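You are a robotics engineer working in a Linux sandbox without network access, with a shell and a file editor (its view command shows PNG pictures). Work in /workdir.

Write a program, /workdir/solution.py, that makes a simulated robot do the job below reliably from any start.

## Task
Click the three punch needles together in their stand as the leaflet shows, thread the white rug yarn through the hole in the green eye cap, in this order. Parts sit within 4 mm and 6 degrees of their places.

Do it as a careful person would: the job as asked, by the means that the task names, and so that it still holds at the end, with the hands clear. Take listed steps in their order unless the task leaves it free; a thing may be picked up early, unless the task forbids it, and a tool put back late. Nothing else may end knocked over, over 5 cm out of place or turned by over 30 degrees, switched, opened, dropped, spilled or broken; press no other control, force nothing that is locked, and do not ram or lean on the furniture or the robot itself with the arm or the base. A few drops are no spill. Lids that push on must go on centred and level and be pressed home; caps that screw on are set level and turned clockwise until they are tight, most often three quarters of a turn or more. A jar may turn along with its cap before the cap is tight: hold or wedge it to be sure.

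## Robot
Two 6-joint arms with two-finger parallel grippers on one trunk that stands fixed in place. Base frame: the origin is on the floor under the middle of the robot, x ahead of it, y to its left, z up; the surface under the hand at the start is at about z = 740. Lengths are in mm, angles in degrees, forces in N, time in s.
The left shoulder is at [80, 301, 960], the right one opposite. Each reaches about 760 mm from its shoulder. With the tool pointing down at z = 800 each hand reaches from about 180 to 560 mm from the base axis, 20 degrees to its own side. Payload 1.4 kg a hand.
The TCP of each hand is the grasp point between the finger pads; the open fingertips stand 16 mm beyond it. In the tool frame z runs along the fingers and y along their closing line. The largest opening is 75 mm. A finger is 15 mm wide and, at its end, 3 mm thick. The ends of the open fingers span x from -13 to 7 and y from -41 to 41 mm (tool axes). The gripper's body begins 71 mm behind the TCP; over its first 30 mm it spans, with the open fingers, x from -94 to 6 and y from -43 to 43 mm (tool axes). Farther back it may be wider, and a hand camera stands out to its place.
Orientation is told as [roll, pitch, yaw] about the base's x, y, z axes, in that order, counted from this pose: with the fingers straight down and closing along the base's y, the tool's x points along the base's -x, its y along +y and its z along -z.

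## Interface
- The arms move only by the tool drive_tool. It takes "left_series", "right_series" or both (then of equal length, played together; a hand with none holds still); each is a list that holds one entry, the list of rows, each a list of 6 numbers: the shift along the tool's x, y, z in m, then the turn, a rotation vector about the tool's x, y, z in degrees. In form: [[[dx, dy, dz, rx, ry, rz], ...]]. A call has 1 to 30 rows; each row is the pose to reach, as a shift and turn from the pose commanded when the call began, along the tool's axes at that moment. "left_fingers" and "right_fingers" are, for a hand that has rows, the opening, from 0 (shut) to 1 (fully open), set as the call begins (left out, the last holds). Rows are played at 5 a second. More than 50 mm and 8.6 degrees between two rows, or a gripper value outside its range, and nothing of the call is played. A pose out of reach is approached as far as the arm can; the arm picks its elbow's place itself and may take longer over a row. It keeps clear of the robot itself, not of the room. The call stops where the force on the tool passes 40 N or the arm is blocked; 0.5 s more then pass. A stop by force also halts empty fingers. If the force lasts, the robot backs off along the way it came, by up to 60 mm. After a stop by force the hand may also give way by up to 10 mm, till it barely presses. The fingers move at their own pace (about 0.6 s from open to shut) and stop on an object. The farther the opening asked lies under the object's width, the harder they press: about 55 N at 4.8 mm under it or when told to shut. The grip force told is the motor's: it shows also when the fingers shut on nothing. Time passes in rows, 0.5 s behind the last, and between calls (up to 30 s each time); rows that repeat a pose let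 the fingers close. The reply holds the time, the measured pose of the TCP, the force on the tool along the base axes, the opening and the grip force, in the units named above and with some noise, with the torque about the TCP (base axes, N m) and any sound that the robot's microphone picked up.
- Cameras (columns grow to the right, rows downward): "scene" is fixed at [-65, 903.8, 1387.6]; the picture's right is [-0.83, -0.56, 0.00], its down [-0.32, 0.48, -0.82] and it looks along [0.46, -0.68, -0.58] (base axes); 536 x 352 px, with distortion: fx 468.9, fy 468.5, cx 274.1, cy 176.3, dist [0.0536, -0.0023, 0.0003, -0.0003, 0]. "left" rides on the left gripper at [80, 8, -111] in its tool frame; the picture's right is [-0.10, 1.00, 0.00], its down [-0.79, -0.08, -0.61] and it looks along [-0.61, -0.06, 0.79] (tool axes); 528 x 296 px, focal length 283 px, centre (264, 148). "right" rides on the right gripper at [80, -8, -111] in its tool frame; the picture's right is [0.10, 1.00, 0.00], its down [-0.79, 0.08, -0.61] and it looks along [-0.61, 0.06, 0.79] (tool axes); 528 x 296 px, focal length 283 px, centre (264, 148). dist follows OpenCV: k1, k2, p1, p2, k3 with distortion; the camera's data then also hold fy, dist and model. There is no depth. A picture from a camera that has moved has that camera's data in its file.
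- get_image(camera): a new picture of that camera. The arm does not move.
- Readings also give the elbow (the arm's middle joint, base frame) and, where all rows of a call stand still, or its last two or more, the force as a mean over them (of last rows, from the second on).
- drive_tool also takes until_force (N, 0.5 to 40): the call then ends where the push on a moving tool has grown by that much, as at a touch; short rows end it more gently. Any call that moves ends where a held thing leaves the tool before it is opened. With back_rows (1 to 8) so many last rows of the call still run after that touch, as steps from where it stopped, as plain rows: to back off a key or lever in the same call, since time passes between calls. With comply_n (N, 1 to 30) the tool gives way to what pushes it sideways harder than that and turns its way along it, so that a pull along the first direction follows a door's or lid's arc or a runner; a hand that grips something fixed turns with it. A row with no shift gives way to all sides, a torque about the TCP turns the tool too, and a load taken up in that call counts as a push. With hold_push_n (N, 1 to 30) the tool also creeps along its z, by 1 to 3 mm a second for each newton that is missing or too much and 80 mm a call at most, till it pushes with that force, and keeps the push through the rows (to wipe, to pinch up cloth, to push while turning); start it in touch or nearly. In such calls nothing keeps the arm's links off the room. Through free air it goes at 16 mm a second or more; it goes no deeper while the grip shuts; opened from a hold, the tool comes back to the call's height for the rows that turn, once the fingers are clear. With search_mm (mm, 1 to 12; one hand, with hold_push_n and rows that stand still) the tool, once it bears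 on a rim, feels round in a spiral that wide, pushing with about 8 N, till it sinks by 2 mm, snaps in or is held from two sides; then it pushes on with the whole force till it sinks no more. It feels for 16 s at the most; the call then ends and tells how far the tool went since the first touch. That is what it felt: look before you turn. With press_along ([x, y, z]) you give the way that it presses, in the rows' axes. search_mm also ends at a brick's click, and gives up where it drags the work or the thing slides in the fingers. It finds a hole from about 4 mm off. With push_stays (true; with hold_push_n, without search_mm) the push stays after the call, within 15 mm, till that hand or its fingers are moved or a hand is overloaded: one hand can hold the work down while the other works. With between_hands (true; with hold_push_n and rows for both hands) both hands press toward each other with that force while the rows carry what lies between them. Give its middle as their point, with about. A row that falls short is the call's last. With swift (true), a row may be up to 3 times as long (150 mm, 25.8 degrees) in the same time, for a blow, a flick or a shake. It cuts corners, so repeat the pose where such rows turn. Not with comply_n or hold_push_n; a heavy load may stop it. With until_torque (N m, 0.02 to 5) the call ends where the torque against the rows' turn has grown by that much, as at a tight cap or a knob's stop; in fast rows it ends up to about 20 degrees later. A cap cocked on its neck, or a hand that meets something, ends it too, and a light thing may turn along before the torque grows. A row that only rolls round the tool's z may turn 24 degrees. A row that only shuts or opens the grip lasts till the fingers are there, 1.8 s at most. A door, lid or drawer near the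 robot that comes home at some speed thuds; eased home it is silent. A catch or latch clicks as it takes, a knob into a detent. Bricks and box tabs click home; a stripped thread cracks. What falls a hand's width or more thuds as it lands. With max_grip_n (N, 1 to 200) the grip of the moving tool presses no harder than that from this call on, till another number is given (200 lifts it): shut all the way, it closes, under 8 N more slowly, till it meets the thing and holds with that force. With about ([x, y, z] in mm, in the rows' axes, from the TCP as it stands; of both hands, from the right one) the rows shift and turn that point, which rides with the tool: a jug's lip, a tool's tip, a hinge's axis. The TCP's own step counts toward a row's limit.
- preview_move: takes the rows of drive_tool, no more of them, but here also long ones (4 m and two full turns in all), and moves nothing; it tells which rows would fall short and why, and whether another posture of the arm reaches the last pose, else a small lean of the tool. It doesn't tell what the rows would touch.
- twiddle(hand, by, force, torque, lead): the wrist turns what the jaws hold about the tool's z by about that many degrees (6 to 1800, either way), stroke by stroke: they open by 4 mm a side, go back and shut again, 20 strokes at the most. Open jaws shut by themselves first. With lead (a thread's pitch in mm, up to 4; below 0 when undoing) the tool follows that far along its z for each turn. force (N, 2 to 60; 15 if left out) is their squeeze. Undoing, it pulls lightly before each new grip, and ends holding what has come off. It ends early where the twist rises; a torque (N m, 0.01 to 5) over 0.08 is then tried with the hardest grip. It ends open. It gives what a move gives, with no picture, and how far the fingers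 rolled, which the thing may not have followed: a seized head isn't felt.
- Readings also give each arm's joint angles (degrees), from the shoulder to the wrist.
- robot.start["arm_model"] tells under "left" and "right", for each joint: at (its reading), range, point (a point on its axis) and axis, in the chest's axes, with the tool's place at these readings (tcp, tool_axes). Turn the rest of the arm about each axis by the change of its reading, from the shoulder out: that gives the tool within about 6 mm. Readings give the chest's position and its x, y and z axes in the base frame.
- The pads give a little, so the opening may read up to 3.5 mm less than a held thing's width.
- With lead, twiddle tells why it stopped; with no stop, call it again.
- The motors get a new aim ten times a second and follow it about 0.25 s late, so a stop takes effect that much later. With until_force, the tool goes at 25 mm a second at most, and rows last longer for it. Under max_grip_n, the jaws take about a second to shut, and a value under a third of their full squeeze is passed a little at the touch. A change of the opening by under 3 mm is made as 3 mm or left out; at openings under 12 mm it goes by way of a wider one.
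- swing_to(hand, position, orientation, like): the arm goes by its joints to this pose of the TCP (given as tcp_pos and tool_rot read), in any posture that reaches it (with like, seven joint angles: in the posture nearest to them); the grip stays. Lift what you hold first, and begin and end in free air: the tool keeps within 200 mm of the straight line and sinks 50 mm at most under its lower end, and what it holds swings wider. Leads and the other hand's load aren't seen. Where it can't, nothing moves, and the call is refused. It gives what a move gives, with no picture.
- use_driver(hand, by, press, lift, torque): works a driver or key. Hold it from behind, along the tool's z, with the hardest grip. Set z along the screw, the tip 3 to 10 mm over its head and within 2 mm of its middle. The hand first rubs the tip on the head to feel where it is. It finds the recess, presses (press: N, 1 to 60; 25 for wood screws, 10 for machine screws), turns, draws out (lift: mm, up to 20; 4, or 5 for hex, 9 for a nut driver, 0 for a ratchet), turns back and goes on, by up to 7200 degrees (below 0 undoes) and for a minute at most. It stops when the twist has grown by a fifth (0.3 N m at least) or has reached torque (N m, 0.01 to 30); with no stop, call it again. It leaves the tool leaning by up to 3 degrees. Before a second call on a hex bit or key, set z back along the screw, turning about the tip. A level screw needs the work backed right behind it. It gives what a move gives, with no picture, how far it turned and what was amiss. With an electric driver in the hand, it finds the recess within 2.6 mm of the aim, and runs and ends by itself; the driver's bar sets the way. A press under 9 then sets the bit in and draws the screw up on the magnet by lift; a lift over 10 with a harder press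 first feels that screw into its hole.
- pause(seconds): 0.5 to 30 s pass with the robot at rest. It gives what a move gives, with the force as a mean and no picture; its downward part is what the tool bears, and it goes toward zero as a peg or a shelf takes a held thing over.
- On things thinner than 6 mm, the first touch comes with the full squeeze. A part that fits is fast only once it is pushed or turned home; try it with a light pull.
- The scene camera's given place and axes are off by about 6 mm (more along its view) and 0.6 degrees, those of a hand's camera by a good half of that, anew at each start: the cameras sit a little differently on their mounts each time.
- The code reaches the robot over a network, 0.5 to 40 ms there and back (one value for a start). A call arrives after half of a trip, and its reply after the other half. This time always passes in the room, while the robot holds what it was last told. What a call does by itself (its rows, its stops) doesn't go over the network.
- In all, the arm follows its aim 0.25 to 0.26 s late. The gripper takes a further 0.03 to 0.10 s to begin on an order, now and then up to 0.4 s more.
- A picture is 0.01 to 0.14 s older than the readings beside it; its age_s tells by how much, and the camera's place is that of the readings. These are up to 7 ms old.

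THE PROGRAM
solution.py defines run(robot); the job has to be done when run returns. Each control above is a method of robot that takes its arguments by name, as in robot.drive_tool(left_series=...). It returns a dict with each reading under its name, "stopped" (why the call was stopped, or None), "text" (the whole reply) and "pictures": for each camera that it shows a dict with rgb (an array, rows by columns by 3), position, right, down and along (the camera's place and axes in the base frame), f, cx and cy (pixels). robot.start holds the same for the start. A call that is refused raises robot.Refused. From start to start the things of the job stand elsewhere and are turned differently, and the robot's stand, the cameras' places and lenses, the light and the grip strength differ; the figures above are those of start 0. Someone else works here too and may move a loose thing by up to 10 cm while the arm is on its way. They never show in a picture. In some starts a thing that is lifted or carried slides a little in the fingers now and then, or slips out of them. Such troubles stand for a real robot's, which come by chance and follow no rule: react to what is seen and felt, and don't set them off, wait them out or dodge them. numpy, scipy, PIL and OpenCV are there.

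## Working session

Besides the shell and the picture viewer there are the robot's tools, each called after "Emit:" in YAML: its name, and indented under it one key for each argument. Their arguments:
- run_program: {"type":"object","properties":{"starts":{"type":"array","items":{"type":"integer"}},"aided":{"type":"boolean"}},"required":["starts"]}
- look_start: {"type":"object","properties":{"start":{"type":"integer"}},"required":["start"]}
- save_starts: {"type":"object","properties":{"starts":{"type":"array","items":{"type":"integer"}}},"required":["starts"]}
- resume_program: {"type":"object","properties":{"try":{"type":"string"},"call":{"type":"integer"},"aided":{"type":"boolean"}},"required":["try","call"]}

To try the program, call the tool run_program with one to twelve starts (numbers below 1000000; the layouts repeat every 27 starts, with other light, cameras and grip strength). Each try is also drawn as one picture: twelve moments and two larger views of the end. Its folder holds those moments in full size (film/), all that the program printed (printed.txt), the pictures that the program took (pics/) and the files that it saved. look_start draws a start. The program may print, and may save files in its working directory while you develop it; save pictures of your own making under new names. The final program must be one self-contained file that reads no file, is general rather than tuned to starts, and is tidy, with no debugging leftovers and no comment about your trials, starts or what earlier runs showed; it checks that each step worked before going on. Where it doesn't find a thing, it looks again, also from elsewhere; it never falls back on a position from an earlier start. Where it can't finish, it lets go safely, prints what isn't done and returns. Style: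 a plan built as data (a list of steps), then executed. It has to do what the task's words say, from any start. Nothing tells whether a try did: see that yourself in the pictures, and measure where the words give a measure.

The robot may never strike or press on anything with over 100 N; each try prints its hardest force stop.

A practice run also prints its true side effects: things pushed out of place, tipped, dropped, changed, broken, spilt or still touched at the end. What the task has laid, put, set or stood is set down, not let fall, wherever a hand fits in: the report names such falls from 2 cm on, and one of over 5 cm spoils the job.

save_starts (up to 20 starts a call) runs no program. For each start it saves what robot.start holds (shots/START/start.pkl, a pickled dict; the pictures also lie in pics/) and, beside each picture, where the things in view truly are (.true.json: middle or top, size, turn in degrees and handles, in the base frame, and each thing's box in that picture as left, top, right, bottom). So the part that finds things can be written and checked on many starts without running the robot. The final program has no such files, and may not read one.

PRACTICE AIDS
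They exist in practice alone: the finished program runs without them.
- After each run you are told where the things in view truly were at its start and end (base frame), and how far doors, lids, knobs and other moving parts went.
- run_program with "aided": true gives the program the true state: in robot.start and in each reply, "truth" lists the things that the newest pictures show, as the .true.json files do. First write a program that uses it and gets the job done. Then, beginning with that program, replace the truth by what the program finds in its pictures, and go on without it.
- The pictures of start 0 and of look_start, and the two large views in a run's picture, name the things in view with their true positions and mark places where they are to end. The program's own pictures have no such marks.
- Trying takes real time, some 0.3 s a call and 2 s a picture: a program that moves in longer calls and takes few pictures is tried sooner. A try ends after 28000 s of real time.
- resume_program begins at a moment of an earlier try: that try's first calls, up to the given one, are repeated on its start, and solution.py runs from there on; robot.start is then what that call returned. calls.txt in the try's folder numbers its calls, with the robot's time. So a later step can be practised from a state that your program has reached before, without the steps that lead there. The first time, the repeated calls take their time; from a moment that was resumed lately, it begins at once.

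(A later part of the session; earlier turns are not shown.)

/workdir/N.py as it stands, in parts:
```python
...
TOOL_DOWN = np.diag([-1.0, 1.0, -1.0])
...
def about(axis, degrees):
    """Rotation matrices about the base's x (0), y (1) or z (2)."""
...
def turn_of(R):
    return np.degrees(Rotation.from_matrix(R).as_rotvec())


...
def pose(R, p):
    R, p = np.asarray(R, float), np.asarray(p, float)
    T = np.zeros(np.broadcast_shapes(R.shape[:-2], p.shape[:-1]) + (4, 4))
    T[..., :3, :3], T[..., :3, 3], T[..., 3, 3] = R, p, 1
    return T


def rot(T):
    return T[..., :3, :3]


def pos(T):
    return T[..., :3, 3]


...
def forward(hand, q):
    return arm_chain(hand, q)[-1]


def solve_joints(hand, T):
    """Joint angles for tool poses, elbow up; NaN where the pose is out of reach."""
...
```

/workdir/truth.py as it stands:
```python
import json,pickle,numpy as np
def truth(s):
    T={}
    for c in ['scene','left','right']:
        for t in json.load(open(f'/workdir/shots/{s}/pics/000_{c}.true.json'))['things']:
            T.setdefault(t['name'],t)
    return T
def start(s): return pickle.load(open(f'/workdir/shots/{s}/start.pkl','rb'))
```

```bash
cd /workdir && export OMP_NUM_THREADS=1 OPENBLAS_NUM_THREADS=1 && cat > dev/stiff2.py <<'E'
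import sys;sys.path.insert(0,'/workdir')
from N import *
import re
np.set_printoptions(precision=2,suppress=True,linewidth=200)
def jac(h,q):
    T=forward(h,q);Ts=forward(h,q+0.01*np.eye(6))
    return np.hstack([(pos(Ts)-pos(T))/1000,np.radians(turn_of(rot(Ts)@rot(T).T))]).T/np.radians(.01)
Ts=[pose(TOOL_DOWN,[340,360,790]),pose(about(1,-50)@TOOL_DOWN,[390,370,790])];k=-1
for l in open('runs/008_start0/log.txt'):
    tag=l.split()[0];a=[np.array(eval(x)) for x in re.findall(r'\[[-0-9., ]+\]',l.split('|')[0])]
    if tag=='touch': k+=1;z=a[0][2]
    if tag.startswith('push') and len(a)==6:
        z-=2;T=Ts[k].copy();T[2,3]=z;q=np.delete(a[5],2);e=solve_joints('left',T)-q
        tau=-jac('left',q).T@np.r_[a[3],a[4]];print(tag,e,tau,tau/np.radians(e))
E
python3 dev/stiff2.py 2>/dev/null
```

```text
push0 [-0.19  0.14  0.33 -0.26 -0.2  -0.09] [-0.15  0.84  0.73  0.1   0.01 -0.  ] [ 45.53 353.65 127.33 -22.69  -1.59   0.35]
push1 [-0.09  0.47  0.38 -0.56 -0.2  -0.09] [-0.23  0.95  0.68  0.03  0.07 -0.04] [142.57 114.3  100.8   -3.15 -21.33  23.95]
push2 [-0.09  0.72  0.44 -0.95 -0.2  -0.09] [-0.14  1.27  0.62 -0.19 -0.01 -0.03] [ 84.9  101.58  80.51  11.48   2.7   18.83]
push3 [-0.19  1.06  0.49 -1.25 -0.2  -0.09] [-0.13  1.38  0.34 -0.46 -0.02 -0.05] [38.58 74.53 39.33 20.98  4.68 31.29]
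push4 [-0.09  1.3   0.54 -1.64 -0.2  -0.09] [-0.17  1.94  0.7  -0.43  0.04 -0.04] [103.48  85.03  74.44  15.16 -11.78  26.22]
push5 [-0.19  1.65  0.58 -2.03 -0.2  -0.09] [ 0.08  2.24  1.03 -0.34 -0.09 -0.03] [-24.3   77.82 101.47   9.49  27.18  21.21]
push6 [-0.19  2.    0.62 -2.32 -0.2  -0.09] [-0.04  2.55  0.99 -0.54 -0.03 -0.03] [11.62 73.08 91.78 13.3   8.68 20.87]
push7 [-0.19  2.25  0.66 -2.71 -0.2  -0.09] [-0.08  2.57  0.34 -1.03 -0.06 -0.02] [24.04 65.33 30.   21.85 18.33 15.1 ]
push8 [-0.19  2.61  0.69 -3.1  -0.2  -0.09] [-0.13  2.99  0.53 -1.09  0.   -0.04] [39.08 65.73 43.97 20.23 -0.76 27.4 ]
push9 [-0.19  2.96  0.72 -3.48 -0.2  -0.09] [-0.05  3.23  0.61 -1.16 -0.09 -0.03] [13.6  62.5  48.3  19.15 24.56 19.78]
push10 [-0.19  3.22  0.75 -3.76 -0.2  -0.09] [-0.05  3.44  0.51 -1.36 -0.09 -0.07] [14.73 61.22 39.26 20.65 24.61 44.75]
push11 [-0.19  3.58  0.87 -4.15 -0.2  -0.09] [-0.14  3.83  0.56 -1.52 -0.02 -0.02] [42.15 61.33 36.66 21.04  5.03 12.56]
push0 [-0.07  0.4  -0.04 -0.22 -0.14 -0.03] [-0.14  0.54  0.41  0.26  0.05 -0.04] [ 117.45   76.12 -580.81  -68.52  -20.39   77.77]
push1 [ 0.03  0.9   0.03 -0.69 -0.04 -0.03] [-0.16  1.37 -0.09  0.31  0.18 -0.1 ] [-278.14   86.53 -168.44  -25.74 -253.5   210.4 ]
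push2 [ 0.03  1.51 -0.11 -1.16  0.06 -0.03] [ 0.02  2.66 -0.34  0.57  0.24 -0.12] [ 30.91 101.11 182.4  -28.46 232.4  244.17]
push3 [ 0.03  1.91 -0.35 -1.12  0.16 -0.03] [ 0.03  2.9  -0.61  0.57  0.27 -0.11] [ 50.03  86.93 100.32 -29.26  96.29 234.22]
push4 [ 0.13  2.21 -0.69 -0.67  0.36 -0.03] [ 0.33  3.56 -1.04  0.65  0.23 -0.09] [141.75  92.17  86.4  -55.18  36.97 191.54]
push5 [ 0.03  2.72 -0.74 -1.03  0.36 -0.03] [ 0.6   4.44 -1.37  0.82  0.22 -0.07] [1009.78   93.64  105.75  -45.85   35.68  143.96]
push6 [ 0.03  3.12 -1.1  -0.77  0.56 -0.03] [ 0.45  4.45 -1.78  0.74  0.33 -0.14] [752.4   81.75  92.42 -55.04  34.23 290.96]
push7 [ 0.33  3.62 -1.16 -1.01  1.06 -0.03] [ 0.73  5.09 -1.96  0.9   0.31 -0.13] [125.4   80.47  96.26 -50.68  16.6  270.49]
push8 [ 0.33  3.93 -1.63 -0.45  1.06 -0.03] [ 0.81  5.46 -2.5   0.94  0.34 -0.09] [ 138.76   79.71   87.69 -119.54   18.31  195.73]
```

```bash
cd /workdir
python3 -c "
from truth import *
out=[]
for s in range(27):
    T=truth(s)
    for n,t in T.items():
        if 'point' in n and 'block' not in n or 'handle' in n and 'rest' not in n or 'cap' in n:
            c=np.array(t['centre']);d=min(np.hypot(c[0]-60,c[1]-300),np.hypot(c[0]-60,c[1]+300))
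            out.append((round(d),s,n,c.tolist(),t['tilt']))
out.sort()
for o in out[:8]+out[-22:]: print(o)
print([ (o[1],o[2],o[4]) for o in out if o[4] not in (0,90,93)])
for s in range(27):
    T=truth(s);print(s,len(T),*[(n[:6],[int(x) for x in T[n]['centre'][:2]],int(T[n]['yaw'])) for n in ('needle stand','point block','handle rest','needle leaflet','rug wool skein') if n in T])
"
```

```text
(212, 18, 'blue eye cap', [261.0, 232.0, 753.0], 0)
(213, 5, 'green needle point', [253.0, 390.0, 748.0], 90)
(225, 9, 'green eye cap', [246.0, 173.0, 753.0], 0)
(236, 12, 'blue eye cap', [254.0, 166.0, 753.0], 0)
(238, 0, 'green eye cap', [253.0, 440.0, 753.0], 0)
(258, 9, 'red needle point', [314.0, 345.0, 748.0], 90)
(261, 0, 'blue needle handle', [297.0, 190.0, 753.0], 93)
(264, 19, 'red needle point', [309.0, 388.0, 748.0], 90)
(610, 14, 'red eye cap', [605.0, 25.0, 753.0], 0)
(612, 23, 'green eye cap', [637.0, 97.0, 753.0], 0)
(615, 2, 'green needle point', [652.0, 135.0, 748.0], 90)
(615, 15, 'green needle handle', [633.0, 77.0, 753.0], 93)
(616, 17, 'green needle handle', [604.0, -10.0, 753.0], 93)
(618, 1, 'blue eye cap', [675.0, 244.0, 753.0], 0)
(618, 7, 'green needle handle', [601.0, 1.0, 753.0], 93)
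(622, 10, 'red eye cap', [682.0, 302.0, 753.0], 0)
(623, 21, 'green eye cap', [607.0, -1.0, 753.0], 0)
(626, 1, 'blue needle point', [653.0, 502.0, 748.0], 90)
(632, 14, 'red needle point', [686.0, 212.0, 748.0], 90)
(638, 20, 'green eye cap', [681.0, 152.0, 753.0], 0)
(641, 2, 'blue needle handle', [647.0, 43.0, 753.0], 93)
(641, 7, 'green eye cap', [699.0, 345.0, 753.0], 0)
(650, 16, 'red eye cap', [655.0, 38.0, 753.0], 0)
(650, 23, 'red needle point', [707.0, 236.0, 748.0], 90)
(652, 8, 'red needle point', [695.0, 449.0, 748.0], 90)
(661, 1, 'blue needle handle', [707.0, 165.0, 753.0], 93)
(663, 23, 'blue eye cap', [649.0, 604.0, 753.0], 0)
(669, 16, 'green eye cap', [712.0, 451.0, 753.0], 0)
(672, 14, 'green needle point', [721.0, 421.0, 748.0], 90)
(678, 8, 'red needle handle', [695.0, 63.0, 753.0], 93)
[(21, 'blue needle handle', 102), (11, 'red needle handle', 83), (12, 'red needle point', 107), (16, 'red needle handle', 102), (20, 'green needle handle', 102), (9, 'blue needle handle', 102), (16, 'blue needle handle', 102), (23, 'red needle handle', 83), (7, 'green needle point', 2), (20, 'red needle point', 9), (20, 'red needle handle', 83)]
0 15 ('needle', [514, 172], 98) ('point ', [481, 405], -90) ('handle', [431, -50], -90) ('needle', [709, 259], -94) ('rug wo', [610, -134], -60)
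1 12 ('needle', [450, 218], -7) ('handle', [531, 0], -90)
2 13 ('needle', [460, 79], -1) ('point ', [581, 355], -90) ('handle', [531, -100], -90)
3 13 ('needle', [359, 187], -53) ('point ', [531, 405], -90) ('handle', [408, -58], -99)
4 14 ('needle', [347, 202], 12) ('point ', [531, 405], -90) ('handle', [481, -50], -90) ('rug wo', [702, -175], -90)
5 14 ('needle', [446, 230], -90) ('point ', [481, 455], -90) ('handle', [431, 0], -90) ('rug wo', [335, -161], 4)
6 14 ('needle', [446, 130], -90) ('point ', [481, 355], -90) ('handle', [431, -100], -90) ('rug wo', [590, -206], -95)
7 13 ('needle', [491, 80], -92) ('point ', [490, 338], -90) ('handle', [481, -150], -90)
8 13 ('needle', [342, 175], 76) ('point ', [588, 399], -88) ('handle', [481, -50], -90)
9 14 ('needle', [437, 170], -89) ('point ', [481, 405], -90) ('handle', [427, -60], -89) ('rug wo', [617, -184], -65)
10 13 ('needle', [422, 63], 162) ('point ', [553, 240], -86) ('handle', [531, -200], -90) ('rug wo', [620, -369], -167)
11 15 ('needle', [446, 130], -90) ('point ', [481, 355], -90) ('handle', [433, -98], -79) ('needle', [735, 135], -97) ('rug wo', [610, -241], -91)
12 14 ('needle', [456, 236], -87) ('point ', [481, 455], -90) ('handle', [452, 5], -87) ('needle', [723, 310], -87)
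13 14 ('needle', [489, 185], -18) ('point ', [495, 427], -100) ('handle', [487, -48], -80) ('rug wo', [654, -150], -92)
14 13 ('needle', [517, 127], 1) ('point ', [581, 355], -90) ('handle', [495, -133], -98)
15 13 ('needle', [546, 180], -90) ('point ', [581, 405], -90) ('handle', [531, -50], -90)
16 13 ('needle', [494, 86], -84) ('point ', [531, 305], -90) ('handle', [501, -158], -96)
17 14 ('needle', [496, 130], -90) ('point ', [531, 355], -90) ('handle', [481, -100], -90) ('rug wo', [659, -185], -104)
18 14 ('needle', [496, 230], -90) ('point ', [531, 455], -90) ('handle', [488, -17], -78) ('rug wo', [629, -71], -104)
19 15 ('needle', [446, 230], -90) ('point ', [481, 455], -90) ('handle', [431, 0], -90) ('needle', [722, 265], -89) ('rug wo', [648, -67], -128)
20 14 ('needle', [398, 307], 17) ('point ', [531, 505], -90) ('handle', [474, 23], -92) ('rug wo', [623, -24], -141)
21 13 ('needle', [506, 77], -87) ('point ', [531, 305], -90) ('handle', [414, -151], -88)
22 14 ('needle', [469, 236], -90) ('point ', [481, 455], -90) ('handle', [431, 0], -90) ('rug wo', [646, -143], -88)
23 14 ('needle', [461, 169], -179) ('point ', [581, 455], -90) ('handle', [462, 5], -122) ('rug wo', [648, -60], -24)
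24 14 ('needle', [437, 133], -87) ('point ', [429, 366], -100) ('handle', [431, -100], -90) ('rug wo', [613, -219], -113)
25 13 ('needle', [496, 280], -90) ('point ', [531, 505], -90) ('handle', [481, 50], -90)
26 13 ('needle', [373, 335], 83) ('point ', [498, 481], -108) ('handle', [495, 49], -94)
```

View /workdir/v/all0.png

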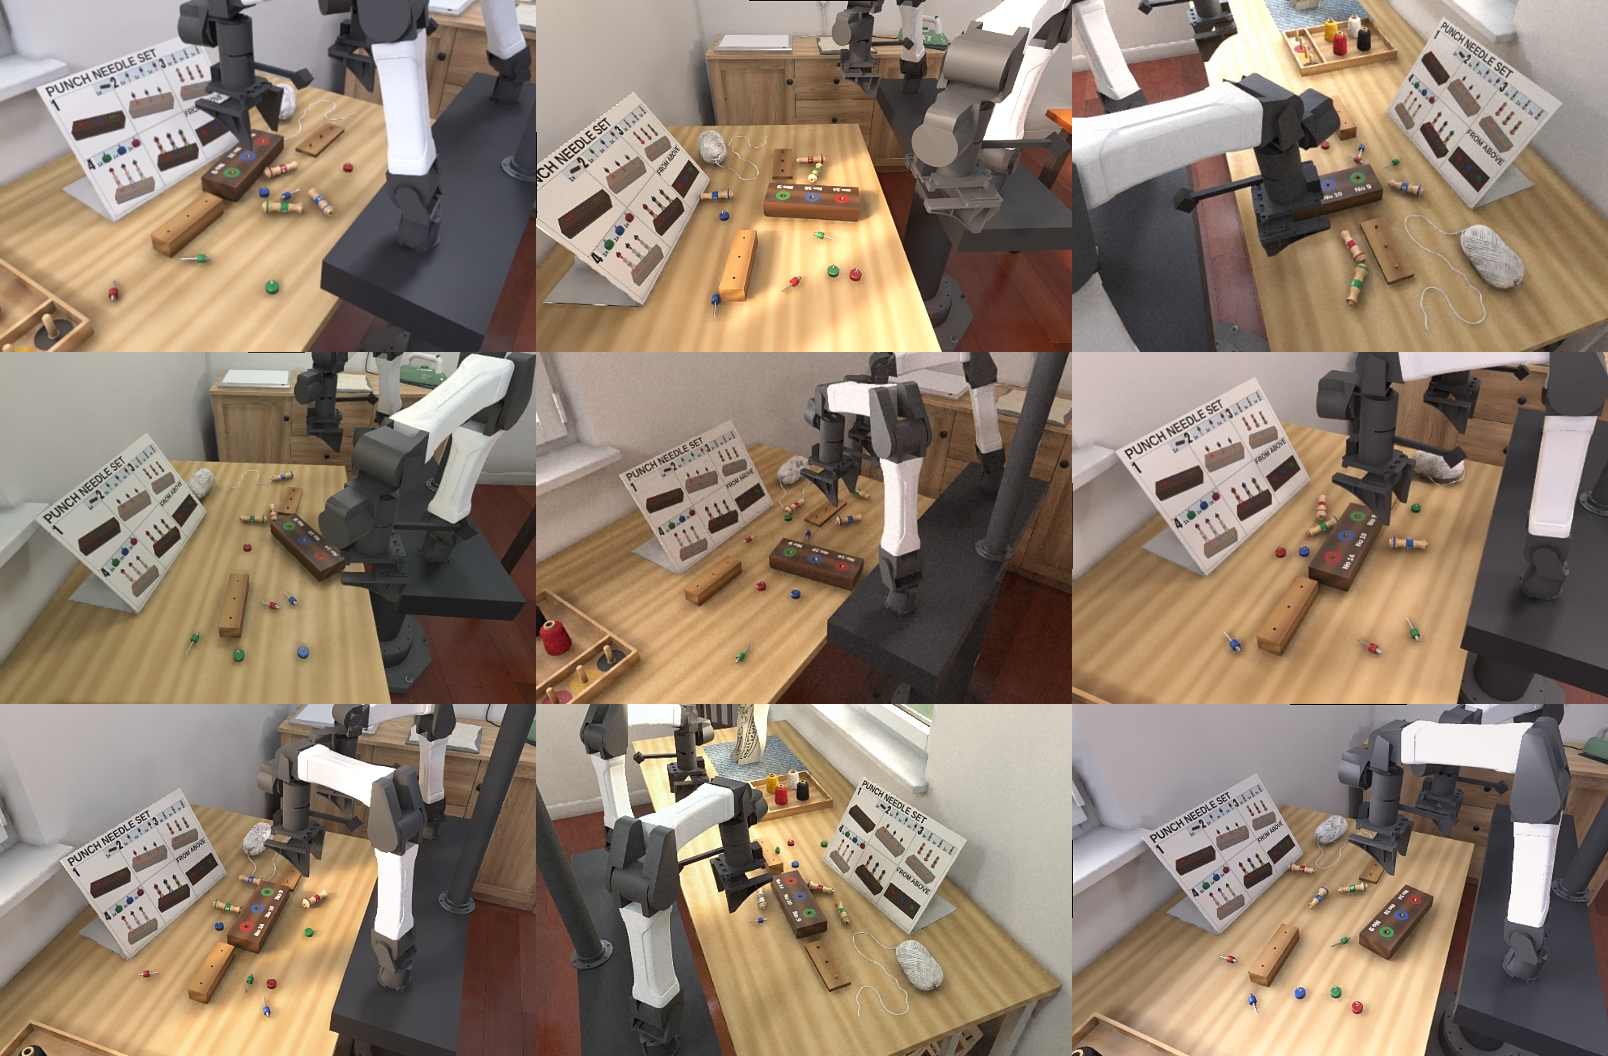

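```bash
cd /workdir && df -h . /tmp | head; python3 - <<'E'
from PIL import Image
P='runs/004_start0/pics/'
c=[('026_left',(220,20,330,170)),('024_left',(150,70,270,200)),('017_left',(260,55,345,130)),('021_left',(55,140,140,215)),('024_left',(210,15,340,160)),('013_left',(305,30,410,130)),('030_right',None),('032_right',None),('035_right',None)]
W=Image.new('RGB',(1584,900))
x=0
for i,(n,b) in enumerate(c[:6]):
    im=Image.open(P+n+'.png').crop(b);s=300/max(im.size);im=im.resize((int(im.width*s),int(im.height*s)),Image.BICUBIC);W.paste(im,((i%3)*400,(i//3)*300))
for i,(n,b) in enumerate(c[6:]): W.paste(Image.open(P+n+'.png'),(i*528,600))
W.save('v/m.png')
E
```

```text
Filesystem      Size  Used Avail Use% Mounted on
/dev/vda        252G  2.3G   79G   3% /
/dev/vda        252G  2.3G   79G   3% /
```

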